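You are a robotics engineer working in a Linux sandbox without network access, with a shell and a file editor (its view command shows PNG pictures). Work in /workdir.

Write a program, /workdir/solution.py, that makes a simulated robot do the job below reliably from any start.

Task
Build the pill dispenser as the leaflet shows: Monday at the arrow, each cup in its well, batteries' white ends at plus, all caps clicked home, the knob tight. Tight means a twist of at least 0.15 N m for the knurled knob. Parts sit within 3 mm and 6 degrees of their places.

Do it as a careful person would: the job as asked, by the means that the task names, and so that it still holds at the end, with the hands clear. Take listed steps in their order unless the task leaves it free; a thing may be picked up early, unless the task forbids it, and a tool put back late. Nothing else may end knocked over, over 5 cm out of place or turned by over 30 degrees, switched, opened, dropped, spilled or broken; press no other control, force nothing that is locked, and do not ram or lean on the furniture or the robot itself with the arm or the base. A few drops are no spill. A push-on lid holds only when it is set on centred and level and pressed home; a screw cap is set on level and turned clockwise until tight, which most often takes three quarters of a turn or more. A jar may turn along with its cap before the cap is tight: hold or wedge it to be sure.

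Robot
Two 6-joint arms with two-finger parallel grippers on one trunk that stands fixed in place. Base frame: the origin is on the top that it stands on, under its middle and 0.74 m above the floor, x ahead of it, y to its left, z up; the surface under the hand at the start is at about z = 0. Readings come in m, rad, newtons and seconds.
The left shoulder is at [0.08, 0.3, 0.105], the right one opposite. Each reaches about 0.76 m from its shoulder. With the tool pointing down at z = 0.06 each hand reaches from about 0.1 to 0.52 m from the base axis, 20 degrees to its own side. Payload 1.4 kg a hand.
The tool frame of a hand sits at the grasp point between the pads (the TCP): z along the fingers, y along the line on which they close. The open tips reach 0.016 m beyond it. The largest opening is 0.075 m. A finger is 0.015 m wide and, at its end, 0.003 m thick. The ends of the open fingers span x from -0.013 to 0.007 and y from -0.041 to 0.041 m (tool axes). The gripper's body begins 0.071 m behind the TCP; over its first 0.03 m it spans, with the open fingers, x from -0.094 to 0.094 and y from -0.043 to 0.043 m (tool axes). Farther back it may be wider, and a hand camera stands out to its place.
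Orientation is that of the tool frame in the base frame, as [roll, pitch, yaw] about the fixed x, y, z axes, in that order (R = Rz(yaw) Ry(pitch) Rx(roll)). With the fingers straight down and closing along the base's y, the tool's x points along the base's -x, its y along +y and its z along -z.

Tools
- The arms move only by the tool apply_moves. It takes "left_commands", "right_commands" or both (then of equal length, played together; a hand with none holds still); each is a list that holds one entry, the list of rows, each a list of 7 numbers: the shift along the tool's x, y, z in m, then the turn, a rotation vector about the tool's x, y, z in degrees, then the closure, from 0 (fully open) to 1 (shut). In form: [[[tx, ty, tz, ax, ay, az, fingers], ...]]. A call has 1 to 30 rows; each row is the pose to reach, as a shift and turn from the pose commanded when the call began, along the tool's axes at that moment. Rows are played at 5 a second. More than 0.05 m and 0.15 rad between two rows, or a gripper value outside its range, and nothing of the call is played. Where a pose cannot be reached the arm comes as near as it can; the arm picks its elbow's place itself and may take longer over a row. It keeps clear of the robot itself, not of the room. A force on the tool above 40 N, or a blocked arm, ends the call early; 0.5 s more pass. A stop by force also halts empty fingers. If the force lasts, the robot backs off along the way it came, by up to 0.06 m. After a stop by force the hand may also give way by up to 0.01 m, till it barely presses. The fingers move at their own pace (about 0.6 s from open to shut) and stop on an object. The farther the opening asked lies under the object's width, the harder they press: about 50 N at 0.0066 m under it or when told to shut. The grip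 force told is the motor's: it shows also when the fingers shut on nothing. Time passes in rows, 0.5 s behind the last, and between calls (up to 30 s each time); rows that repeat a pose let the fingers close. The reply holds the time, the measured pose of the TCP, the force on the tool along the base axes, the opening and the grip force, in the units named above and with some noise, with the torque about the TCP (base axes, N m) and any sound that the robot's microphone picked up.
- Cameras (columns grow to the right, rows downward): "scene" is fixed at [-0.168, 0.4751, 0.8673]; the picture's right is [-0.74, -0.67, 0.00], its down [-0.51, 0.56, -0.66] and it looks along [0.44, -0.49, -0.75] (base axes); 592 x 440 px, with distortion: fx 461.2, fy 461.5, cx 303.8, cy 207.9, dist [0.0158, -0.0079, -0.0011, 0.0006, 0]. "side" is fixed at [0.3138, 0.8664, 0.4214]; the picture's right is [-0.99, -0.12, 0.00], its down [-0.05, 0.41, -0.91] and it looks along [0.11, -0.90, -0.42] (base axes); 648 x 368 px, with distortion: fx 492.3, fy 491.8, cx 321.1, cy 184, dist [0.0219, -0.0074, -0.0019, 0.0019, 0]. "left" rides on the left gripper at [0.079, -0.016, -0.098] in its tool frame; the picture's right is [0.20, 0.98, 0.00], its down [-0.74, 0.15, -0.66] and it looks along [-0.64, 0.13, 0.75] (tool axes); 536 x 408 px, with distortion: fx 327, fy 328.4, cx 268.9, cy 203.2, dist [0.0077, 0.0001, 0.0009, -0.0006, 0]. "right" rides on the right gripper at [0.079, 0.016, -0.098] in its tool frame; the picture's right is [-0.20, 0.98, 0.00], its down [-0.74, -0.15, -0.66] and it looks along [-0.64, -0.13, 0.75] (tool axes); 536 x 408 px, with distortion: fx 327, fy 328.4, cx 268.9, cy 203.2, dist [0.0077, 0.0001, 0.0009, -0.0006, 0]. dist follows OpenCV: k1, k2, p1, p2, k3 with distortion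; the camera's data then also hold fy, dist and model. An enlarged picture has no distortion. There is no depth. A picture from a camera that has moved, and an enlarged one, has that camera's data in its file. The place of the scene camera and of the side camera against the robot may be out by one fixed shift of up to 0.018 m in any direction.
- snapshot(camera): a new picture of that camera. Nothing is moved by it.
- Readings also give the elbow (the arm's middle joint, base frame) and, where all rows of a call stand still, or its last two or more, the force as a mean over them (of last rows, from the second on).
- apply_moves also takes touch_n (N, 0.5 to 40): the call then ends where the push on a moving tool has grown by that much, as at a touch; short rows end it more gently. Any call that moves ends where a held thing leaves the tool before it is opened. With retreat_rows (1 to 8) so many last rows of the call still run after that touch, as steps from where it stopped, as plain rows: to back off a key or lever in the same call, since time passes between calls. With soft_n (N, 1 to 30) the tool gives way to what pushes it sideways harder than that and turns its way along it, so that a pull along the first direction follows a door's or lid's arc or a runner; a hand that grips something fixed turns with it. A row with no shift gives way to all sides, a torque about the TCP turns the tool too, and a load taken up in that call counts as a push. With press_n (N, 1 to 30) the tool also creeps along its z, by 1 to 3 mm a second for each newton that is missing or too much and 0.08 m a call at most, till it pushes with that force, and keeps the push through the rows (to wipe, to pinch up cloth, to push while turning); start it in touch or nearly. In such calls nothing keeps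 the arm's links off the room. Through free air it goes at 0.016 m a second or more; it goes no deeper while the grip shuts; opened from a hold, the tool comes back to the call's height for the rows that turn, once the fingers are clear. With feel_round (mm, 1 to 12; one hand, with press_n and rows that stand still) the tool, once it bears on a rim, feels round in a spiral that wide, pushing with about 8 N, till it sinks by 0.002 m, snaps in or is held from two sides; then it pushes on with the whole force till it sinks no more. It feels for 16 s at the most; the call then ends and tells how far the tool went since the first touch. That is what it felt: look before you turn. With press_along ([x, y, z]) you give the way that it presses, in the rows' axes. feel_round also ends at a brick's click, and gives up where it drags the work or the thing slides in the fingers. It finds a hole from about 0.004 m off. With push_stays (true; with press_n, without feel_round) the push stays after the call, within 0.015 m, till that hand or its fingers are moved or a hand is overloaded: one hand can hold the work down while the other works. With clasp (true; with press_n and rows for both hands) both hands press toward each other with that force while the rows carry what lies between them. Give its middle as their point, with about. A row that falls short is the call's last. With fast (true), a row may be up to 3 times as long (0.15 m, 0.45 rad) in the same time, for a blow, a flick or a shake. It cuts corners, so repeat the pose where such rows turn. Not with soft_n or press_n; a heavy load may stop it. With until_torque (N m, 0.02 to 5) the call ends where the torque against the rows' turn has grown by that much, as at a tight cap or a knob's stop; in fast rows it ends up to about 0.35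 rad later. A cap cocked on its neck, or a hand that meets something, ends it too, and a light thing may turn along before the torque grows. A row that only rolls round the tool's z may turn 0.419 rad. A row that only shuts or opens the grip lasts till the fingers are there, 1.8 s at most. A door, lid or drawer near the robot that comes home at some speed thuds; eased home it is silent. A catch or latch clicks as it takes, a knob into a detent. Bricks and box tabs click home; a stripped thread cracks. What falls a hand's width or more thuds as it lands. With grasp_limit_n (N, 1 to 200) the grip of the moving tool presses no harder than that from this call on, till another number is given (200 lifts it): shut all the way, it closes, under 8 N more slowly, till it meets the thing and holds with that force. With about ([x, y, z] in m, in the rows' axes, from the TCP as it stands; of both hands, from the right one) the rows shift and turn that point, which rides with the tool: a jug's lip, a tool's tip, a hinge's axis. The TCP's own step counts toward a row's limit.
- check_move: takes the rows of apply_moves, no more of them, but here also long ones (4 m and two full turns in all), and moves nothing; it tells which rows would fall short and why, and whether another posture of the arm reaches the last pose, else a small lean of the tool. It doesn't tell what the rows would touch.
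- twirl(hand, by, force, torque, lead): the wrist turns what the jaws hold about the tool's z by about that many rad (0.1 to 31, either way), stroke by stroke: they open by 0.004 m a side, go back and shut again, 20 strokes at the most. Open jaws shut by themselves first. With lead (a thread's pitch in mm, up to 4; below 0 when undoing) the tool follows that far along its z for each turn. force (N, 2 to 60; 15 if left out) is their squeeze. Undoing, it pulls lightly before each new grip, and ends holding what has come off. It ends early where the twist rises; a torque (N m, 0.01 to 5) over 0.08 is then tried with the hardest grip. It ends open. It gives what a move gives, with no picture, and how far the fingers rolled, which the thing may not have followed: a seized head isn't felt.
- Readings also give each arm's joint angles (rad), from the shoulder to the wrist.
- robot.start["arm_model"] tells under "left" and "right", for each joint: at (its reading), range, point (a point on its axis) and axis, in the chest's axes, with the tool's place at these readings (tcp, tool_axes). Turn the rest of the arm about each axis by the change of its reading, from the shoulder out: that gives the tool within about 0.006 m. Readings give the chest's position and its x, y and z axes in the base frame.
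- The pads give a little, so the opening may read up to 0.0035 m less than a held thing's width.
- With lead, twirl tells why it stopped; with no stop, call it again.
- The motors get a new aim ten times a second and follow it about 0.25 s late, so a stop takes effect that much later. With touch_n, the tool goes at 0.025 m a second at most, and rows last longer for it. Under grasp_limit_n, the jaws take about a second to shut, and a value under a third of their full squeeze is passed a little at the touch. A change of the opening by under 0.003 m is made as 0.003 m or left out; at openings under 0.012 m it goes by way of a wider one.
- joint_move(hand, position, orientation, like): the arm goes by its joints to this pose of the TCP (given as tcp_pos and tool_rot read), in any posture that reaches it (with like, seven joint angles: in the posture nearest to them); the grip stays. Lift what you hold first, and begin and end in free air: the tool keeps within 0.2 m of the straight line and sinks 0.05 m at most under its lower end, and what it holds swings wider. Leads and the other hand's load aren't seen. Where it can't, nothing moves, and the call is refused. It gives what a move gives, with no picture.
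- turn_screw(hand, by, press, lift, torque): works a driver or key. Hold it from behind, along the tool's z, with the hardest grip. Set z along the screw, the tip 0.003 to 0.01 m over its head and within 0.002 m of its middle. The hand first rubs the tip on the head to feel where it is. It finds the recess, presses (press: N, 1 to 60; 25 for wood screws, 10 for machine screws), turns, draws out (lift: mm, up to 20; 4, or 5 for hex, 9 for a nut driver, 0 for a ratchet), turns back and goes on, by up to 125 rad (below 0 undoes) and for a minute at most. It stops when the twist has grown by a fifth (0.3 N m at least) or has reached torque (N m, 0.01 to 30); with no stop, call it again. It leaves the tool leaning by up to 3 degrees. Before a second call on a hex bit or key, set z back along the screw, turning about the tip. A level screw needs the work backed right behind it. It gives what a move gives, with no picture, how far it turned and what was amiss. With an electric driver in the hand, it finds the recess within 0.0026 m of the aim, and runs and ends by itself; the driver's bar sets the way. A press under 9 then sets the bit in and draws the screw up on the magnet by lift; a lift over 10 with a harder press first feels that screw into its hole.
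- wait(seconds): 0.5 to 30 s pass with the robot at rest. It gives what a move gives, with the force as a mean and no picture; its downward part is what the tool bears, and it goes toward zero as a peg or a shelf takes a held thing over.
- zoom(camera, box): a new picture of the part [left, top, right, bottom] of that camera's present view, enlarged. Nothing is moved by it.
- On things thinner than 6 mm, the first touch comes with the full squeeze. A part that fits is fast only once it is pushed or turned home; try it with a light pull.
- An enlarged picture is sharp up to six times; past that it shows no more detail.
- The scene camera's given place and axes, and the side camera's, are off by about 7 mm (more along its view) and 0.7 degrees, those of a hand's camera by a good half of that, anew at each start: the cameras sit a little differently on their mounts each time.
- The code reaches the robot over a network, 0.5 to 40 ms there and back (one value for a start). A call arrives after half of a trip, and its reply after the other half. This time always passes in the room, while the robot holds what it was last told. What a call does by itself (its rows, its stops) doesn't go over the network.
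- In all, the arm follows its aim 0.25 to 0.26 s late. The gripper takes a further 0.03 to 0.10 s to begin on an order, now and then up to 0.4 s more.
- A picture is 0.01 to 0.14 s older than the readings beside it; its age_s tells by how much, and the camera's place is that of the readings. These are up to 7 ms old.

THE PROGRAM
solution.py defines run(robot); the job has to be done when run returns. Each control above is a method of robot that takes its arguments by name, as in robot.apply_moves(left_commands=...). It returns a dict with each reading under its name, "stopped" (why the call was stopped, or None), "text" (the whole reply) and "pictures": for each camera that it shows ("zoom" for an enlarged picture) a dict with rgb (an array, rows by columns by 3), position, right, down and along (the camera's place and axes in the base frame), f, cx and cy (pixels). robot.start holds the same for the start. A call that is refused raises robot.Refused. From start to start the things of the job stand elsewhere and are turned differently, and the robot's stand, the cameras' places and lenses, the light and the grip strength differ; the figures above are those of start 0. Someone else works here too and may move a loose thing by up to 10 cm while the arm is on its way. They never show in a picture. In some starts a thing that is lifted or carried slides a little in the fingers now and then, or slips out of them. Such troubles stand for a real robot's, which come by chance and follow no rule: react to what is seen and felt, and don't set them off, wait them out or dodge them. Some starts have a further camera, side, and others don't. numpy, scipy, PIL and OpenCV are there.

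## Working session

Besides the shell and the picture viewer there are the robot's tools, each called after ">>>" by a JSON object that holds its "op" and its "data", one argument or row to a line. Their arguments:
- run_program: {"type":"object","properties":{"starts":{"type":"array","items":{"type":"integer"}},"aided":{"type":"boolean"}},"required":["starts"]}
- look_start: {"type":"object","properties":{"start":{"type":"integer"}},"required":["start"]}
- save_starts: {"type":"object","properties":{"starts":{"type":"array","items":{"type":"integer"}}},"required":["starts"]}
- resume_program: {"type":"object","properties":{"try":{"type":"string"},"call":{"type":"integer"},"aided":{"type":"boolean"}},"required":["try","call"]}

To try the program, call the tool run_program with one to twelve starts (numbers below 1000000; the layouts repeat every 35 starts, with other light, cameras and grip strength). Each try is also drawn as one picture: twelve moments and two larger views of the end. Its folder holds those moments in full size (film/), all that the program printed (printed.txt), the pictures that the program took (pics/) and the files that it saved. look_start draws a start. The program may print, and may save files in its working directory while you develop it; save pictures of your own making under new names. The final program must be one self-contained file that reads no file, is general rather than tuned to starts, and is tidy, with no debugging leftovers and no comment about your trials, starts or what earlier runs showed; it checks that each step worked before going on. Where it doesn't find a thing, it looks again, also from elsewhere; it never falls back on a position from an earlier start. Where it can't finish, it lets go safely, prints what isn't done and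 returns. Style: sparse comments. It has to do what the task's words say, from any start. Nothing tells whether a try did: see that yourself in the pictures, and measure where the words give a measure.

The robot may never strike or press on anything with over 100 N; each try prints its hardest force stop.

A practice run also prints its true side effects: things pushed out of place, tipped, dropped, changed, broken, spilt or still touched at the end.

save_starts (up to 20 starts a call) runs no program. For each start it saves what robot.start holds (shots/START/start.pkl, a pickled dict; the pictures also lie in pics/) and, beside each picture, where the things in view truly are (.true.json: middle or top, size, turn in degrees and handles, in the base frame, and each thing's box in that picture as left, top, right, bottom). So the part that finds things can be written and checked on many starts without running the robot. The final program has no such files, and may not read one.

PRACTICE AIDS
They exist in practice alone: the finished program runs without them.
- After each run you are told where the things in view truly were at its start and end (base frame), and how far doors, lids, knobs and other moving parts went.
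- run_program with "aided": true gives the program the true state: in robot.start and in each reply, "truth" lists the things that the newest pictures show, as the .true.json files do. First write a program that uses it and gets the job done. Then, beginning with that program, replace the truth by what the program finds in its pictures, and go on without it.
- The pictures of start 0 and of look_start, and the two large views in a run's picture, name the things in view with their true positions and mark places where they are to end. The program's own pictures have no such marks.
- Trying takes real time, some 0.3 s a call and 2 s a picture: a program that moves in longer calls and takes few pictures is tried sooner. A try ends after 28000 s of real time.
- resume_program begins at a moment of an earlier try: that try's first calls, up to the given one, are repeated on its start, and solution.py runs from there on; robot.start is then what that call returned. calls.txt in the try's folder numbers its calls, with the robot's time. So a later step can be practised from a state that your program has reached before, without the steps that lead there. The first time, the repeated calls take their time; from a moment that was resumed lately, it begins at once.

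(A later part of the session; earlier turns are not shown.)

```bash
cd /workdir; cat src/40_vision.py src/50_arm.py
```

```text
# ---------------------------------------------------------------- fitting models to pictures

TONES = np.array([[0.2, 0.2, 0.2], [0.71, -0.71, 0.0], [0.41, 0.41, -0.82]])


def tones(rgb):
    """Log colour, with brightness played down so that shadows matter little."""
    return (np.log(np.asarray(rgb, np.float32) + 22) @ TONES.T).astype(np.float32)


class Camera:
    """A pinhole camera at the pose T."""

    def __init__(self, picture, T):
        self.f, self.centre, self.T = picture['f'], np.array([picture['cx'], picture['cy']]), T
        self.size = np.array(picture['rgb'].shape[1::-1])

    @property
    def eye(self):
        return self.T[:3, 3]

    def depth(self, points):
        return (points - self.eye) @ self.T[:3, 2]

    def pixel(self, points):
        c = (points - self.eye) @ self.T[:3, :3]
        return self.f * c[..., :2] / np.maximum(c[..., 2:], 1e-3) + self.centre

    def rays(self, pixels):
        xy = (pixels - self.centre) / self.f
        return np.concatenate([xy, np.ones_like(xy[..., :1])], -1) @ self.T[:3, :3].T

    def ground(self, pixels, z=0.0):
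        rays = self.rays(pixels)
        return self.eye + rays * ((z - self.eye[2]) / np.minimum(rays[..., 2], -1e-3))[..., None]


def camera_of(picture):
    return frame(np.c_[picture['right'], picture['down'], picture['along']], picture['position'])


class View(Camera):
    """An undistorted picture; `hidden` marks what the robot itself covers in it."""

    def __init__(self, picture, T=None):
        super().__init__(picture, camera_of(picture) if T is None else T)
        self.picture, self.rgb = picture, picture['rgb']
        self.tones = cv2.GaussianBlur(tones(self.rgb), (0, 0), 0.7)
        self.hidden = np.zeros(self.rgb.shape[:2], np.uint8)

    def hide(self, points, margin):
        hull = cv2.convexHull(np.clip(self.pixel(points), -9000, 9000).round().astype(np.int32))
        cv2.fillConvexPoly(self.hidden, hull, 1)
        cv2.polylines(self.hidden, [hull], True, 1, int(2 * margin * self.f / max(self.depth(points).max(), 0.1)) + 1)

    def shows(self, pixels, border=3):
        inside = ((pixels >= border) & (pixels <= self.size - 1 - border)).all(-1)
        at = np.clip(pixels, 0, self.size - 1).astype(int)
        return inside & (self.hidden[at[..., 1], at[..., 0]] == 0)

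    def sample(self, image, pixels):
        pixels = np.asarray(pixels, np.float32)
        return cv2.remap(image, pixels[..., 0], pixels[..., 1], cv2.INTER_LINEAR, borderMode=cv2.BORDER_REPLICATE)


def cast(scene, eye, rays):
    """Depth, number of the solid and shaded colour that each ray meets first."""
    depth, which = np.full(len(rays), np.inf), np.full(len(rays), -1)
    colour = np.tile(np.array(WOOD, float), (len(rays), 1))
    heading = unit(rays)
    for k, solid in enumerate(scene):
        T = solid.T
        middle = T[:3, 3] + T[:3, 2] * solid.z.mean() - eye
        bound = solid.reach ** 2 + np.ptp(solid.z) ** 2 / 4
        near = np.flatnonzero(middle @ middle - (heading @ middle) ** 2 < bound)
        if len(near) and solid.colour is not None:
            t, end = solid.hit((eye - T[:3, 3]) @ T[:3, :3], rays[near] @ T[:3, :3])
            first = t < depth[near]
            near, upright = near[first], abs(T[2, 2]) > 0.7
            depth[near], which[near] = t[first], k
            colour[near] = solid.colour * np.where(end[first] == upright, 1.0, 0.62)[:, None]
    return depth, which, colour


class Edges:
    """The visible edge points of a model at a pose, each with the colour step expected across it."""

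    def __init__(self, view, solids, T, around=(), spacing=6.0, border=3):
        scene = placed(solids, T)
        pieces, owner = [np.zeros((3, 0, 3))], []
        for k, solid in enumerate(scene):
            S = solid.T
            distance = view.depth(S[:3, 3] + S[:3, 2] * solid.z.mean())
            if solid.edges and distance > 0.03:
                rims = solid.rims(apply(inv(S), view.eye), spacing * distance / view.f) @ S[:3, :3].T
                rims[:2] += S[:3, 3]
                pieces.append(rims)
                owner += [k] * rims.shape[1]
        sharp, points, along = np.concatenate(pieces, 1)
        pixels = view.pixel(points)
        index = np.flatnonzero(view.shows(pixels, border) & (view.depth(points) > 0.03))
        sharp, owner, pixels = sharp[index], np.array(owner, int)[index], pixels[index]
        normals = unit(view.pixel(points[index] + along[index] * 1e-4) - pixels)[:, ::-1] * [1, -1]
        distance = view.depth(sharp)
        aside = normals * (0.2 * MM * view.f / distance)[:, None]
        rays = view.rays(np.r_[view.pixel(sharp) + aside, view.pixel(sharp) - aside])
        depth, which, colour = (np.stack(np.split(a, 2)) for a in cast(scene + list(around), view.eye, rays))
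        step = tones(colour[0]) - tones(colour[1])
        curve = np.sqrt(0.5 * MM * np.array([solid.radius for solid in solids]))[owner]
        free = depth > distance - 1.5 * MM - curve * (which == owner)
        keep = (which == owner).any(0) & free.all(0) & (norm(step) > 0.12)
        self.index, self.owner, self.pixels, self.normals = index[keep], owner[keep], pixels[keep], normals[keep]
        self.local = apply(inv(T), points[self.index])
        self.contrast, self.tint = norm(step[keep]), unit(step[keep])
        self.view = view

    def __len__(self):
        return len(self.index)

    def measure(self, reach):
        """Offsets (px) and strengths (0 to 1) of the likeliest edges along each normal."""
        view, steps = self.view, np.arange(-reach - 2, reach + 3)
        line = self.pixels[:, None] + steps[None, :, None] * self.normals[:, None]
        along = self.normals[:, None, ::-1] * [1.5, -1.5]
        profile = sum(view.sample(view.tones, line + k * along) for k in (-1.5, -0.5, 0.5, 1.5)) / 4
        change = profile[:, 2:] - profile[:, :-2]
        size = norm(change)
        agree = np.clip((change * self.tint[:, None]).sum(2) / (size + 1e-6), 0, 1)[:, 1:-1]
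        before, here, after = size[:, :-2], size[:, 1:-1], size[:, 2:]
        peak = (here > before) & (here >= after) & view.shows(line[:, 2:-2], 1)
        light = 1 - 22 * np.exp(-profile[:, 2:-2, 0] / 0.6)
        clear = (here / (0.13 * self.contrast[:, None] * light ** 2 + 0.04)) ** 4
        strength = clear / (1 + clear) * (0.15 + 0.85 * agree ** 1.5) * peak
        offset = steps[2:-2] + np.clip(0.5 * (before - after) / np.minimum(before - 2 * here + after, -1e-6), -1, 1)
        best = np.argsort(-strength, 1)[:, :4]
        self.offsets, self.strengths = np.take_along_axis(offset, best, 1), np.take_along_axis(strength, best, 1)

    def misses(self, T, blur):
        """At pose T: how far the picture's edges lie off (px), how much each counts, and the slopes by a step of T."""
        view, points = self.view, apply(T, self.local)
        moved = ((view.pixel(points) - self.pixels) * self.normals).sum(1)
        off = self.offsets - moved[:, None]
        weight = self.strengths * np.exp(-0.5 * (off / blur) ** 2)
        total = weight.sum(1)
        c = (points - view.eye) @ view.T[:3, :3]
        slope = np.c_[self.normals, -(self.normals * c[:, :2]).sum(1) / c[:, 2]] * view.f / c[:, 2:] @ view.T[:3, :3].T
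        return ((weight * off).sum(1) / (total + 1e-9), np.minimum(total, 1),
                np.c_[slope, np.cross(points - T[:3, 3], slope)])


class Fit:
    """A model's pose as fitted to one or more views; `doubt` is the covariance of the guess."""

    def __init__(self, views, solids, guess, doubt, around=(), reach=8, start=None):
        prior = np.linalg.inv(doubt)
        T = guess if start is None else start
        self.T, self.score, self.count, self.doubt, self.edges = T, 0.0, 0, doubt, []
        for blurs in ((reach * 0.7, reach * 0.5, reach * 0.35, reach * 0.25), (2.0, 1.6, 1.2, 1.0, 0.9, 0.9)):
            edges = [e for e in (Edges(view, solids, T, around) for view in views) if len(e)]
            if sum(map(len, edges)) < 6:
                return
            for e in edges:
                e.measure(int(np.ceil(blurs[0] * 1.5)) + 1)
            for blur in blurs:
                for _ in range(2):
                    miss, weight, slope = map(np.concatenate, zip(*(e.misses(T, max(blur, 1.0)) for e in edges)))
                    scaled = slope.T * weight / (4 + blur ** 2)
                    info = scaled @ slope + prior
                    T = nudged(T, np.linalg.solve(info, scaled @ miss + prior @ between(T, guess)))
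        self.T, self.doubt, self.edges = T, np.linalg.inv(info), edges
        self.weight = np.concatenate([e.misses(T, 1.5)[1] for e in edges])
        self.owner = np.concatenate([e.owner for e in edges])
        self.score, self.count = self.weight.mean(), len(self.weight)


def slide(view, solids, poses, reach, around=(), keep=1):
    """Slides each pose across the picture by up to `reach` (m); returns the best as (score, pose)."""
    middle = poses[0][:3, 3] + poses[0][:3, 2] * solids[0].z[1]
    scale = view.f / max(view.depth(middle), 0.05)
    shrink = int(np.clip(max(scale * 1.2 * MM, scale * reach / 36), 1, 8) + 0.5)
    n = int(np.ceil(scale * reach / shrink))
    height, width = view.size[::-1] // shrink
    small = cv2.resize(view.tones[:height * shrink, :width * shrink], (width, height), interpolation=cv2.INTER_AREA)
    small = cv2.GaussianBlur(small, (0, 0), 0.8)
    rise = np.concatenate([cv2.Sobel(small, -1, 1, 0, scale=0.25), cv2.Sobel(small, -1, 0, 1, scale=0.25)], 2)
    rise[view.hidden[:height * shrink:shrink, :width * shrink:shrink] > 0] = 0
    rise = np.pad(rise, ((n + 1, n + 1), (n + 1, n + 1), (0, 0)))
    busy = 1 / (np.sqrt((rise ** 2).sum(2)) + 1e-4)
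    far = np.hypot(*np.mgrid[-n:n + 1, -n:n + 1]) / (n + 1)
    results = []
    for T in poses:
        edges = Edges(view, solids, T, around, spacing=max(4.0, 2.5 * shrink))
        if len(edges) < 6:
            continue
        chosen = np.unique(np.linspace(0, len(edges) - 1, 160).astype(int))
        votes = np.zeros((2 * n + 1, 2 * n + 1), np.float32)
        filters = (edges.normals[:, :, None] * edges.tint[:, None]).reshape(-1, 6).astype(np.float32)
        for k in chosen:
            u, v = np.round((edges.pixels[k] + 0.5) / shrink + 0.5).astype(int)
            window = np.s_[v:v + 2 * n + 1, u:u + 2 * n + 1]
            along = np.maximum(rise[window] @ filters[k], 0)
            votes += np.minimum(along / (0.3 * edges.contrast[k]), 1) * (along * busy[window]) ** 2
        votes *= (1 - 0.15 * far ** 2) / len(chosen)
        v, u = np.unravel_index(votes.argmax(), votes.shape)
        centre = apply(T, edges.local).mean(0)
        target = view.ground(view.pixel(centre) + (np.array([u, v]) - n) * shrink, centre[2])
        results.append((float(votes.max()), shift(*(target - centre)) @ T))
    return sorted(results, key=lambda r: -r[0])[:keep]


# ---------------------------------------------------------------- the arms

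FLIP = np.diag([-1.0, 1.0, -1.0])
WRIST = np.array([0.044, 0.0, 0.1663])
LOW = np.array([-2.583, -1.535, 0.4, -1.535, 0.6, -2.059])
HIGH = np.array([3.019, 2.059, 3.0, 1.535, 2.55, 2.059])
UPPER, FORE, FORE_UP, LINK = 0.264, np.hypot(0.245, 0.06), np.arctan2(0.06, 0.245), 0.074
OPEN = 0.075
STIFFNESS = np.array([80, 80, 80, 10, 10, 10])  # of the joints, in N m per rad

# Joint offsets, the sag of two wrist joints, a shift of the whole arm and a last tweak of the camera's mount
USUAL = np.r_[np.zeros(6), -5.2 * DEG, -10 * DEG, np.zeros(9)]
SPREAD = np.r_[np.array([0.8, 0.6, 0.6, 3.5, 3, 2, 1.2, 2.5]) * DEG, [25 * MM] * 3, [0.4 * MM] * 3, [0.35 * DEG] * 3]

# Balls (x, y, z, radius) round one finger, y from its pad, and round the rest of the hand
FINGER = np.array([(1, 2, 12, 5), (-4, 2, 8, 5), (2, 2.5, 4, 6), (-10, 2.5, -2, 7), (1, 3, -8, 8), (-21, 4, -15, 9),
                   (0, 6, -26, 11), (-35, 7, -28, 13), (-58, 9, -42, 16), (-85, 9, -51, 16), (-28, 9, -48, 16),
                   (0, 9, -48, 16)]) * MM
PALM = np.array([(x, y, -72, 26) for x in (-80, -44, -6) for y in (-26, 26)]
                + [(-44, 0, -105, 42), (-44, 0, -145, 46), (86, 0, -104, 36), (35, 0, -112, 24)]) * MM
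FINGER_HULL = np.array([(x, y, z) for xs, ys, z in (((-7, 5), (-0.5, 4), 17), ((-31, 9), (-0.5, 10), -20),
                                                    ((-100, 14), (-0.5, 24), -55)) for x in xs for y in ys]) * MM


def tool(p, yaw=0.0, tilt=0.0):
    """The tool at p, pointing down but for a tilt toward the heading `yaw`."""
    return frame(rz(yaw) @ ry(-np.asarray(tilt, float)) @ FLIP, p)


def skeleton(side, q):
    """The places of the shoulder, the elbow, the forearm's two ends and the wrist, and the tool's pose."""
    q = np.moveaxis(q, -1, 0)
    slope, pitch = q[1] + q[2] - np.pi / 2, q[1] + q[2] + q[3] - np.pi
    r = np.cumsum(vector(0.02, UPPER * np.sin(q[1]), 0.06 * np.sin(slope), 0.245 * np.cos(slope), -LINK * np.sin(pitch)), -1)
    z = np.cumsum(vector(0.105, UPPER * np.cos(q[1]), 0.06 * np.cos(slope), -0.245 * np.sin(slope), -LINK * np.cos(pitch)), -1)
    heading = -side * q[0]
    joints = vector(0.06 + r * np.cos(heading)[..., None], 0.3 * side + r * np.sin(heading)[..., None], z)
    R = rz(heading) @ ry(pitch) @ rx(side * (q[4] - np.pi / 2)) @ rz(side * q[5]) @ FLIP
    return joints, frame(R, joints[..., 4, :] + R @ WRIST)


def solve(side, T):
    """The joint angles for a pose of the tool; nan where it is too far."""
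    x, y, z = np.moveaxis(apply(T, -WRIST) - [0.06, 0.3 * side, 0.105], -1, 0)
    heading = np.arctan2(y, x)
    M = rz(-heading) @ T[..., :3, :3] @ FLIP
    pitch, lean = np.arctan2(M[..., 0, 2], M[..., 2, 2]), -np.arcsin(np.clip(M[..., 1, 2], -1, 1))
    r, z = np.hypot(x, y) - 0.02 + LINK * np.sin(pitch), z + LINK * np.cos(pitch)
    with np.errstate(invalid='ignore'):
        bend = np.arccos((r * r + z * z - UPPER ** 2 - FORE ** 2) / (2 * UPPER * FORE))
    shoulder = np.arctan2(r, z) - np.arctan2(FORE * np.sin(bend), UPPER + FORE * np.cos(bend))
    return vector(-side * heading, shoulder, bend + FORE_UP, pitch + np.pi - shoulder - bend - FORE_UP,
                  np.pi / 2 + side * lean, side * np.arctan2(M[..., 1, 0], M[..., 1, 1]))


class Arm:
    """One arm with its camera. Joint angles are always as read; poses are true ones, as far as `bias` knows them."""

    def __init__(self, robot, hand):
        self.robot, self.hand, self.side = robot, hand, 1 if hand == 'left' else -1
        self.foot = np.array([0.06, 0.3 * self.side, 0.0])
        self.bias, self.closure = USUAL.copy(), 0.0
        self.load = self.grip = None
        self.finger_views, self.clicks = [], 0
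        self.lag = np.array([[3, 9, 7, 5, 3, 4], [2, 7, 7, 6, 2, 2]]) * 0.001
        self.take(robot.start)
        self.command = self.reading
        self.lens = robot.start['pictures'].get(hand) or robot.snapshot(camera=hand)['pictures'][hand]
        self.nominal_mount = self.finger_mount = inv(self.reading) @ camera_of(self.lens)
        self.bias[8:11] -= self.drift(self.bias)

    def take(self, reply):
        R = Rotation.from_euler('xyz', reply[self.hand + '_tool_rot']).as_matrix()
        self.reading = frame(R, reply[self.hand + '_tcp_pos'])
        self.q, self.gap = solve(self.side, self.reading), reply[self.hand + '_finger_gap']

    def bend(self, q, bias):
        """By how much the true joint angles differ from those read."""
        joints, T = skeleton(self.side, q)
        heading, pitch = -self.side * q[..., 0], q[..., 1:4].sum(-1) - np.pi
        weight = apply(T, np.array([-0.03, 0, -0.11]))
        axes = rz(heading)[..., 1], self.side * (rz(heading) @ ry(pitch))[..., 0]
        levers = weight + 0.44 * joints[..., 4, :] - 1.44 * joints[..., 3, :], weight - joints[..., 4, :]
        sag = [np.cross(axis, lever)[..., 2] for axis, lever in zip(axes, levers)]
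        return bias[:6] + vector(0, 0, 0, bias[6] * sag[0], bias[7] * sag[1], 0)

    def pose_at(self, q, bias=None):
        bias = self.bias if bias is None else bias
        return shift(*bias[8:11]) @ skeleton(self.side, q + self.bend(q, bias))[1]

    def drift(self, bias):
        """The error of the TCP's reading straight ahead of the arm, where it is known to be small."""
        ahead = tool(self.foot + [0.336, 0, 0.12])
        return (self.pose_at(solve(self.side, ahead), bias) - ahead)[:3, 3]

    def joints_for(self, T):
        q = solve(self.side, shift(*-self.bias[8:11]) @ T)
        return q - self.bend(q - self.bias[:6], self.bias)

    def room(self, q):
        """How far the joints are from their ends."""
        both = np.stack([q, q + self.bias[:6]])
        return np.nan_to_num(np.minimum(both - LOW, HIGH - both).min((0, -1)), nan=-1)

    def heading(self, p):
        return np.arctan2(p[..., 1] - self.foot[1], p[..., 0] - self.foot[0])

    @property
    def pose(self):
        return self.pose_at(self.q)

    def mount(self, bias=None):
        return nudged(np.eye(4), (self.bias if bias is None else bias)[11:]) @ self.finger_mount

    def find_fingers(self, picture):
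        """Learns where the camera sits on the hand from the open fingers in its pictures."""
        self.finger_views.append(View(picture, self.nominal_mount))
        fingers, doubt = finger_model(self.gap), leeway(np.eye(4), self.nominal_mount, [3] * 3, [0.3] * 3)
        fit = Fit(self.finger_views, fingers, np.eye(4), doubt, reach=24)
        fit = Fit(self.finger_views, fingers, np.eye(4), doubt, reach=8, start=fit.T)
        self.finger_mount = inv(fit.T) @ self.nominal_mount

    def balls(self, q, gap, load=None):
        """Centres and radii of balls round the fingers, the rest of the hand, the arm and the load's balls."""
        joints, T = skeleton(self.side, q + self.bend(q, self.bias))
        finger = FINGER + [0, gap / 2, 0, 0]
        hand = np.concatenate([finger, finger * [1, -1, 1, 1], PALM] + ([] if load is None else [load]))
        steps = np.array([0.4, 0.7, 1, 2, 2.25, 2.5, 2.75, 3, 4])
        links = np.maximum(1 - abs(steps[:, None] - np.arange(5)), 0) @ joints
        radii = np.array([42, 42, 56, 50, 42, 40, 42, 52, 56]) * MM
        return np.concatenate([apply(T, hand[:, :3]), links], -2) + self.bias[8:11], np.r_[hand[:, 3], radii]

    def play(self, path, gap=None, **options):
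        """Runs through rows of joint angles; returns the last reply."""
        if gap is not None:
            self.closure = float(np.clip(1 - gap / OPEN, 0, 1))
        poses = skeleton(self.side, np.asarray(path))[1]
        for first in range(0, len(poses), 30):
            steps = between(np.eye(4), inv(self.command) @ poses[first:first + 30]) * np.repeat([1, 1 / DEG], 3)
            rows = np.c_[steps, np.full(len(steps), self.closure)].tolist()
            reply = self.robot.apply_moves(**{self.hand + '_commands': [rows]}, **options)
            self.take(reply)
            self.command = poses[first:first + 30][-1]
            self.clicks += any(sound in reply['text'].partition('heard')[2] for sound in ('snap', 'click'))
            self.cut_short = bool(reply['stopped']) or 'out of reach' in reply['text']
            if self.cut_short:
                self.command = self.reading
                break
        return reply

    @property
    def aim(self):
        return solve(self.side, self.command)

    def rows_to(self, goal, start=None, step=0.042):
        """Rows along a straight line in joint space, none longer than a row may be."""
        start = self.aim if start is None else start
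        fine = skeleton(self.side, np.linspace(start, goal, 25))[1]
        moves = between(fine[:-1], fine[1:])
        count = int(24 * max(norm(moves[:, :3]).max() / step, norm(moves[:, 3:]).max() / 0.135)) + 1
        return np.linspace(start, goal, count + 1)[1:]

    def follow(self, poses, free=False, force=0.0, **options):
        """Runs through true poses, each joint's aim led by as much as its friction makes it trail."""
        path = self.joints_for(np.asarray(poses))
        if not (self.room(path) > -0.02).all():
            raise Trouble('out of reach')
        way = np.clip(np.diff(path, axis=0, prepend=[self.q]) / 0.001, -1, 1)
        which = (way > 0).astype(int), np.arange(6)
        aims = path + way * self.lag[which] + self.give(path, force)
        self.play(np.concatenate([self.rows_to(aim, before) for aim, before in zip(aims, [self.aim, *aims])]), **options)
        if free and not self.cut_short:
            last = which[0][-1], which[1]
            self.lag[last] = np.clip(self.lag[last] + 0.5 * way[-1] * (path[-1] - self.q), -0.003, 0.018)

    def glide(self, T, step=0.015, **options):
        """Moves the tool straight to T; returns by how much the pads are short of it."""
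        move = between(self.pose, T)
        count = int(max(norm(move[:3]) / step, norm(move[3:]) / 0.1)) + 1
        self.follow(nudged(self.pose, np.arange(1, count + 1)[:, None] / count * move), **options)
        return apply(T, PINCH) - apply(self.pose, PINCH)

    def give(self, q, force):
        """How far the soft joints must be aimed past q for the pads to push straight down with that force."""
        height = lambda q: apply(skeleton(self.side, q)[1], PINCH)[..., 2]
        return -force * (height(q[..., None, :] + 1e-4 * np.eye(6)) - height(q)[..., None]) / 1e-4 / STIFFNESS

    def push(self, force):
        """Presses straight down from where the tool is, and eases off again."""
        start, give = self.q, self.give(self.q, force)
        give += np.clip(give / 0.01, -1, 1) * self.lag.mean(0)
        self.play(start + give * np.minimum(np.linspace(0.2, 1.3, 7), 1)[:, None])
        self.play(np.linspace(self.aim, self.q, 4)[1:])

    def set_gap(self, gap, **options):
        return self.play([self.aim], gap, **options)

    def view(self, points=None):
        """A picture from the hand's camera, enlarged to just hold these points."""
        size = np.array(self.lens['rgb'].shape[1::-1])
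        low, high = np.zeros(2), size
        if points is not None:
            pixels = np.clip(Camera(self.lens, self.pose @ self.mount()).pixel(points), 0, size)
            span = size * np.clip((np.ptp(pixels, axis=0) / size).max(), 0.25, 1)
            low = np.clip((pixels.min(0) + pixels.max(0) - span) / 2, 0, size - span)
            high = low + span
        corners = np.r_[low, high].round().astype(int).tolist()
        return self.view_of(self.robot.zoom(camera=self.hand, box=corners)['pictures']['zoom'])

    def view_of(self, picture):
        self.reading = camera_of(picture) @ inv(self.nominal_mount)
        self.q = solve(self.side, self.reading)
        view = View(picture, self.pose @ self.mount())
        view.q, view.hand = self.q, self.pose
        for s, part in itertools.product((-1, 1), (np.s_[:8], np.s_[4:])):
            view.hide(apply(self.pose, (FINGER_HULL[part] + [0, self.gap / 2, 0]) * [1, s, 1]), 1.2 * MM)
        view.hide(apply(self.pose, np.array(list(itertools.product((-95, 8), (-70, 70), (-54, -75)))) * MM), 1.2 * MM)
        return view
```

```bash
cd /workdir; cat src/60_plan.py src/70_watch.py
```

```text
# ---------------------------------------------------------------- planning

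YAWS = np.arange(36) * 10 * DEG
TILTS = np.array([-36, -28, -20, -10, 0, 6, 12, 20, 28, 36, 44, 52]) * DEG
PINCH = np.array([0, 0, 0.011])  # where the pads meet a part, in the tool frame
MARGIN = 0.02
HOVER = 0.045
SPINDLE = 0.1


def grasps(part):
    """Poses of the tool on a part, by yaw and tilt."""
    G = tool((0, 0, 0), YAWS[:, None], TILTS)
    height = part.tip + 5 * MM + 3 * MM * abs(np.sin(TILTS))
    return shift(z=height) @ G @ shift(*-PINCH)


def opening(part, spare=22 * MM):
    return min(part.width + spare, OPEN)


class Planner:
    """Knows where things are, and finds grips, views and ways that keep clear of them."""

    def __init__(self, robot):
        self.robot = robot
        self.arms = [Arm(robot, 'left'), Arm(robot, 'right')]
        self.base, self.parts = leaflet_steps()
        self.bench = None
        self.fixtures = []
        self.random = np.random.default_rng(0)

    def other(self, arm):
        return self.arms[arm is self.arms[0]]

    def things(self, without=()):
        """The solids of all that stands on the table."""
        held = [arm.load for arm in self.arms]
        known = [p for p in [self.base] + self.parts if p.place is not None and p not in without and p not in held]
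        return self.fixtures + [solid for part in known for solid in placed(part.solids, part.pose)]

    def obstacles(self, without=()):
        return MOUNTINGS + ([] if self.bench is None else placed(BENCH, self.bench)) + self.things(without)

    def headroom(self, arm, q):
        """How far the hand and its load are above the heights at which moved things might stand."""
        centres, radii = arm.balls(q, OPEN, self.load_balls(arm))
        spindle = np.inf if self.base.place is None else norm((centres - self.base.pose[:3, 3])[..., :2]) - radii
        return (centres[..., 2] - radii - np.clip(SPINDLE + 0.11 - spindle, 0.06, SPINDLE + 0.005)).min(-1)

    def clearance(self, arm, q, gap, solids, load=None, other=None):
        """The least distance of an arm and its load from the solids, itself and the other arm."""
        centres, radii = arm.balls(q, gap, load)
        least = distance_to(solids, centres, 0.09) - radii
        other_arm = self.other(arm)
        far, sizes = other_arm.balls(other_arm.q if other is None else other, OPEN)
        if abs(far[:, 1] - centres[..., 1].mean()).min() < 0.7:
            apart = np.sqrt(np.maximum((centres ** 2).sum(-1)[..., None] + (far ** 2).sum(-1) - 2 * centres @ far.T, 0))
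            least = np.minimum(least, (apart - sizes).min(-1) - radii)
        own = norm(centres[..., :-9, None, :] - centres[..., None, -9:-7, :]).min(-1) - radii[:-9] - 0.03
        return np.minimum(least.min(-1), own.min(-1))

    @staticmethod
    def load_balls(arm):
        return None if arm.load is None else np.c_[apply(arm.grip, arm.load.balls[:, :3]), arm.load.balls[:, 3]]

    def route(self, arm, goal, gap):
        """Corners, in joint space, of a short way to the goal."""
        ends = np.array([arm.aim, goal])
        clear = partial(self.clearance, arm, gap=gap, solids=self.obstacles(), load=self.load_balls(arm))
        end_poses, end_room, end_height = arm.pose_at(ends), clear(ends), self.headroom(arm, ends)

        def passable(a, b):
            q = arm.rows_to(b, a, step=0.015)
            away = arm.pose_at(q)[:, None, :3, 3] - end_poses[:, :3, 3]
            high = self.headroom(arm, q) >= np.minimum((end_height + 0.7 * norm(away[..., :2])).min(1) - 0.012, 0)
            return high.all() and (clear(q) >= np.minimum((end_room + 0.2 * norm(away)).min(1), MARGIN) - 3 * MM).all()

        if passable(*ends):
            return [goal]
        lifts = np.array([[0, 0, 0, 0, 0, 0], [0, 0, -0.1, 0, 0, 0], [0, 0, -0.2, 0, 0, 0], [0, -0.1, -0.1, 0, 0, 0]])
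        raised = arm.joints_for(shift(z=np.array([0, 0.02, 0.04, 0.07])[:, None]) @ end_poses)
        raised = (raised[..., None, :] + lifts).reshape(-1, 6)[2 * len(lifts):]
        for boldness in (0.3, 0.6, 1.0, 1.4, 1.8):
            share = np.clip(self.random.uniform(-0.4, 1.4, (500, 1)), 0, 1)
            q = ends[0] + share * (goal - ends[0]) + self.random.normal(0, boldness, (500, 6)) * [0.15, 0.3, 0.3, 0.25, 0.06, 0.3]
            q = np.r_[raised, q]
            q = q[(arm.room(q) > 0.04) & (skeleton(arm.side, q)[1][:, 2, 2] < -0.5)]
            nodes = np.r_[ends, q[(clear(q) > 0.75 * MARGIN) & (self.headroom(arm, q) > 0)][:70]]
            lengths = norm((nodes[:, None] - nodes) * [1, 1, 1, 0.8, 0.8, 0.3]) + 0.1
            lengths[0, 1] = lengths[1, 0] = np.inf
            tried = set()
            for _ in range(150):
                before = shortest_path(lengths, indices=0, return_predecessors=True)[1]
                way = [1]
                while way[-1] > 0:
                    way.append(before[way[-1]])
                if way[-1] < 0:
                    break
                for a, b in zip(way, way[1:]):
                    if (a, b) not in tried and not passable(nodes[b], nodes[a]):
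                        lengths[a, b] = lengths[b, a] = np.inf
                        break
                    tried.add((a, b))
                else:
                    return nodes[way[-2::-1]]
        raise Trouble('no clear way')

    def above(self, arm, T, least, gap):
        """The lowest pose over T, at least that far up, that has headroom; else the highest that the arm reaches."""
        poses = shift(z=least + np.arange(12) * 0.008) @ T
        q = arm.joints_for(poses)
        fine = arm.room(q) > 0.05
        fine[fine] = self.clearance(arm, q[fine], gap, self.obstacles(), self.load_balls(arm)) > 0.004 if fine.any() else False
        if not fine.any():
            return poses[0]
        return poses[fine][np.minimum(self.headroom(arm, q[fine]), 0.004).argmax()]

    def travel(self, arm, T, gap=None):
        rows, at = [], arm.aim
        for corner in self.route(arm, arm.joints_for(T), max(arm.gap, gap or 0)):
            rows += [*arm.rows_to(corner, at), corner]
            at = corner
        arm.play(rows, gap)
        if arm.cut_short:
            raise Trouble('stopped on the way')

    def rest_pose(self, arm):
        """Folded, and turned as far from the work as the room allows."""
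        heading = arm.side * np.arange(70, -21, -10) * DEG
        T = tool(arm.foot + vector(0.25 * np.cos(heading), 0.25 * np.sin(heading), 0.17), heading, 15 * DEG)
        room = self.clearance(arm, arm.joints_for(T), OPEN, [] if self.bench is None else placed(BENCH, self.bench))
        return T[np.argmax(np.minimum(room, 0.03))]

    def give_way(self, arm):
        """Sends the other arm to rest."""
        other = self.other(arm)
        T = self.rest_pose(other)
        if norm(between(other.pose, T)[:3]) > 0.03:
            self.travel(other, T)

    def effort(self, arm, T, lift, gap, solids):
        """How awkward it is to come down from `lift` to each of the poses T; inf where the arm can't."""
        q = arm.joints_for(shift(z=np.array([0, 0.4, 1])[:, None] * lift) @ T.reshape(-1, 4, 4))
        room, cost = arm.room(q).min(0), np.full(q.shape[1], np.inf)
        ok = np.flatnonzero(room > 0.045)
        if len(ok):
            other = self.other(arm)
            clear = self.clearance(arm, q[:, ok], gap, solids, other=other.joints_for(self.rest_pose(other))).min(0)
            stretch = np.maximum(q[0, ok, 2] - 2.0, 0)
            cost[ok] = np.where(clear > 0, 0.06 / room[ok] + 0.003 / (abs(clear) + 0.002) + stretch, np.inf)
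        return cost.reshape(T.shape[:-2])

    def grip_costs(self, part, pose, lift, spare):
        """Costs by arm, yaw and tilt of holding the part at this pose."""
        costs = np.full((2, len(YAWS), len(TILTS)), np.inf)
        yaws = np.arange(9, 45, 36 // (part.ways or 36)) % 36
        T, solids = pose @ grasps(part)[yaws], self.obstacles([part])
        for k, arm in enumerate(self.arms):
            costs[k, yaws] = self.effort(arm, T, lift, opening(part, spare), solids) + 2.5 * (TILTS - 4 * DEG) ** 2
        return costs

    @staticmethod
    def lift_over(part):
        """How far above its seat a part has to come in."""
        threaded = not part.seat[:2, 3].any()
        return SPINDLE + 0.014 - part.seat[2, 3] if threaded else HOVER

    def free_spots(self, part):
        """Places on the table where the part can be put down for a new grip, the roomiest near its seat first."""
        spots = vector(*np.meshgrid(np.arange(0.12, 0.5, 0.025), np.arange(-0.6, 0.6, 0.025)), 0.006).reshape(-1, 3)
        room = distance_to(self.obstacles([part]), spots, part.radius + 0.06) - part.radius
        cost = norm(spots - part.host.pose[:3, 3]) + 0.5 * norm(spots - part.pose[:3, 3]) - 4 * room
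        chosen = []
        for spot in spots[np.argsort(cost)][room[np.argsort(cost)] > 0.018]:
            if all(norm(spot - earlier) > 0.06 for earlier in chosen):
                chosen.append(spot)
        return chosen[:16]

    def next_move(self, part):
        """The arm, its grip and where the part goes: onto its seat if one grip will do, else onto a free spot."""
        taking = self.grip_costs(part, part.pose, HOVER, 22 * MM)
        seat = part.host.pose @ part.seat
        placing = self.grip_costs(part, seat, self.lift_over(part), 8 * MM)
        if part.name == 'knob':
            placing = np.max([np.roll(placing, k, 1) for k in range(12)], 0)
        steps = np.arange(0, 36, 36 // (part.turns or 36))
        turned = np.array([np.roll(placing, -k, 1) for k in steps])
        total = taking + turned
        k, arm, yaw, tilt = np.unravel_index(total.argmin(), total.shape)
        best = total.min(), arm, yaw, tilt, part.seat @ flat(0, 0, YAWS[steps[k]]), True
        if best[0] > 2.6:
            later = turned.min(0)
            turns = np.arange(0, 9 if part.ways == 4 else 36, 3 if part.ways else 36)
            for spot, turn in itertools.product(self.free_spots(part), turns):
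                pose = flat(spot[0], spot[1], YAWS[turn])
                there = self.grip_costs(part, pose, HOVER, 22 * MM)
                for k in range(1 if part.ways else 36):
                    rolled = np.roll(there, -k, 1)
                    total = taking + rolled + (rolled + later).min() + 1.0
                    if total.min() < best[0]:
                        best = (total.min(), *np.unravel_index(total.argmin(), total.shape), pose @ flat(0, 0, YAWS[k]), False)
        cost, arm, yaw, tilt, target, final = best
        if not np.isfinite(cost):
            raise Trouble('no grip reaches the ' + part.name)
        return self.arms[arm], grasps(part)[yaw, tilt], target, final

    def viewpoints(self, arm, point, distances, tilts=(-15, 0, 10, 20, 30), leans=(0,)):
        """Poses of the tool from which its camera looks at the point, and their costs."""
        yaw, tilt, lean, distance = (a.ravel() for a in np.meshgrid(np.arange(-100, 101, 20), tilts, leans, distances))
        T = tool((0, 0, 0), arm.heading(point) + yaw * DEG, tilt * DEG) @ frame(rx(lean * DEG))
        camera = T @ arm.mount()
        T[:, :3, 3] = point - camera[:, :3, 3] - distance[:, None] * (camera[:, :3, :3] @ unit(np.array([0, -0.3, 1])))
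        q = arm.joints_for(T)
        keep = arm.room(q) > 0.06
        T, q, distance = T[keep], q[keep], distance[keep]
        if not len(T):
            return T, distance
        other = self.other(arm)
        keep = self.clearance(arm, q, OPEN, self.obstacles(), self.load_balls(arm),
                              other.joints_for(self.rest_pose(other))) > MARGIN
        keep &= self.headroom(arm, q) > 0
        slant = 1 - unit(apply(T, arm.mount()[:3, 3]) - point)[:, 2]
        return T[keep], (5 * distance + 2 * slant + 0.05 / arm.room(q))[keep]


# ---------------------------------------------------------------- looking

class Watcher(Planner):
    """Keeps the places of things, and the arms' errors, up to date from pictures."""

    def __init__(self, robot):
        super().__init__(robot)
        self.marks = []  # (name, pose) of a large part for each spell in which it stood still
        self.sightings = []  # (arm, mark, joint angles, pose before the camera, doubt)

    def scenery(self, arm, part):
        """What may hide a part from this arm's camera."""
        held = [] if arm.load in (None, part) else placed(arm.load.solids, arm.pose @ arm.grip)
        return self.things([part]) + held

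    def learn(self):
        """Fits the arms' errors and the marks' poses to all sightings; returns how badly each one fits."""
        who, marks, q, seen, doubts = map(np.array, zip(*self.sightings))
        whiten = np.linalg.inv(np.linalg.cholesky(doubts))

        def misses(x):
            poses, drifts = np.empty_like(seen), []
            for k, arm in enumerate(self.arms):
                bias = USUAL + SPREAD * x[17 * k:17 * k + 17]
                poses[who == k] = arm.pose_at(q[who == k], bias) @ arm.mount(bias) @ seen[who == k]
                drifts += list(arm.drift(bias) / (2.5 * MM))
            off = whiten @ between(flat(*x[34:].reshape(-1, 3)[marks].T), poses)[..., None]
            return np.r_[off.ravel(), x[:34], drifts]

        start = [(arm.bias - USUAL) / SPREAD for arm in self.arms] + [np.r_[T[:2, 3], yaw_of(T)] for _, T in self.marks]
        best = least_squares(misses, np.concatenate(start), method='lm', x_scale='jac', max_nfev=600)
        for k, arm in enumerate(self.arms):
            arm.bias = USUAL + SPREAD * best.x[17 * k:17 * k + 17]
        self.marks = [(name, flat(*x)) for (name, _), x in zip(self.marks, best.x[34:].reshape(-1, 3))]
        return norm(best.fun[:6 * len(q)].reshape(-1, 6))

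    def note(self, arm, view, part, fit):
        """Takes a fit of a large part as a sighting; one that doesn't agree with the earlier ones starts a new spell."""
        spells = [k for k, (name, _) in enumerate(self.marks) if name == part.name]
        doubt = fit.doubt + leeway(fit.T, view.hand, [0.4] * 3, [0.12] * 3)
        before = [a.bias for a in self.arms]
        for mark in spells[-1:] + [len(self.marks)]:
            marks = list(self.marks)
            self.marks += [(part.name, levelled(fit.T))] * (mark == len(marks))
            self.sightings.append((self.arms.index(arm), mark, view.q, inv(view.T) @ fit.T, doubt))
            self.misfit = self.learn()
            if self.misfit.max() < 6:
                part.place = self.marks[mark][1]
                return True
            self.sightings.pop()
            self.marks, self.arms[0].bias, self.arms[1].bias = marks, *before
        return False

    def calibrate(self, arm, mark, count):
        """Learns the errors of the arm's readings from several views of one large part."""
        self.give_way(arm)
        visited = []
        for _ in range(count + 4):
            T, cost = self.viewpoints(arm, apply(mark.pose, mark.corners.mean(0)), (0.22, 0.28, 0.35, 0.45), leans=(-20, 0, 20))
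            if visited:
                apart = norm((arm.joints_for(T)[:, None] - visited) * [1, 1, 1, 1.5, 2, 0.7]).min(1)
                cost = cost - 2 * np.minimum(apart, 1.2)
            self.travel(arm, T[cost.argmin()])
            picture = arm.view().picture
            visited.append(arm.q)
            if len(arm.finger_views) < 5:
                arm.find_fingers(picture)
            view = arm.view_of(picture)
            fit = self.relocate(arm, view, mark, 0.07 if len(visited) < 3 else 0.03)
            count -= fit.score > 0.5 and self.note(arm, view, mark, fit)
            if not count:
                return
        raise Trouble('the ' + mark.name + ' is not seen well enough')

    def relocate(self, arm, view, part, reach):
        around = self.scenery(arm, part)
        turns = np.array([0, -8, 8]) * DEG
        best = None
        for _, T in slide(view, part.solids, part.pose @ flat(0, 0, turns), reach, around, 2):
            doubt = leeway(T, view.T, [2] * 3, [5] * 3) + leeway(T, T, [20, 20, 10], [1, 1, 10])
            fit = Fit([view], part.solids, T, doubt, around, 14)
            fit = Fit([view], part.solids, T, doubt, around, 8, fit.T)
            if best is None or fit.score > best.score:
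                best = fit
        return best

    def refit(self, arm, views, part, guess, mm, degrees):
        """Fits a part that stands on the table or in its seat, as far off its guessed place as that."""
        around, view = self.scenery(arm, part), views[0]
        doubt = leeway(guess, view.hand, [0.6] * 3, [0.25] * 3) + leeway(guess, guess, [mm, mm, 0.2], [0.1, 0.1, degrees])
        start = guess
        if mm > 2:
            turns = np.array([0, -1, 1])[:3 if degrees > 3 else 1] * degrees * DEG
            start = (slide(view, part.solids, guess @ flat(0, 0, turns), 2.5 * mm * MM, around) or [(0, guess)])[0][1]
        fit = Fit(views, part.solids, guess, doubt, around, 12, start)
        return Fit(views, part.solids, guess, doubt, around, 6, fit.T)

    def refit_grip(self, arm, views, mm=0.3, degrees=0.3):
        """Fits the held part in the hand."""
        part, hand = arm.load, views[0].hand
        guess, pinch = hand @ arm.grip, hand @ shift(*PINCH)
        doubt = leeway(guess, pinch, [mm, 0.3, mm], [0.3, degrees, 0.3]) + leeway(guess, guess, [0] * 3, [0, 0, degrees])
        around = self.scenery(arm, part)
        fit = Fit(views, part.solids, guess, doubt, around, 12)
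        return Fit(views, part.solids, guess, doubt, around, 6, fit.T)
```

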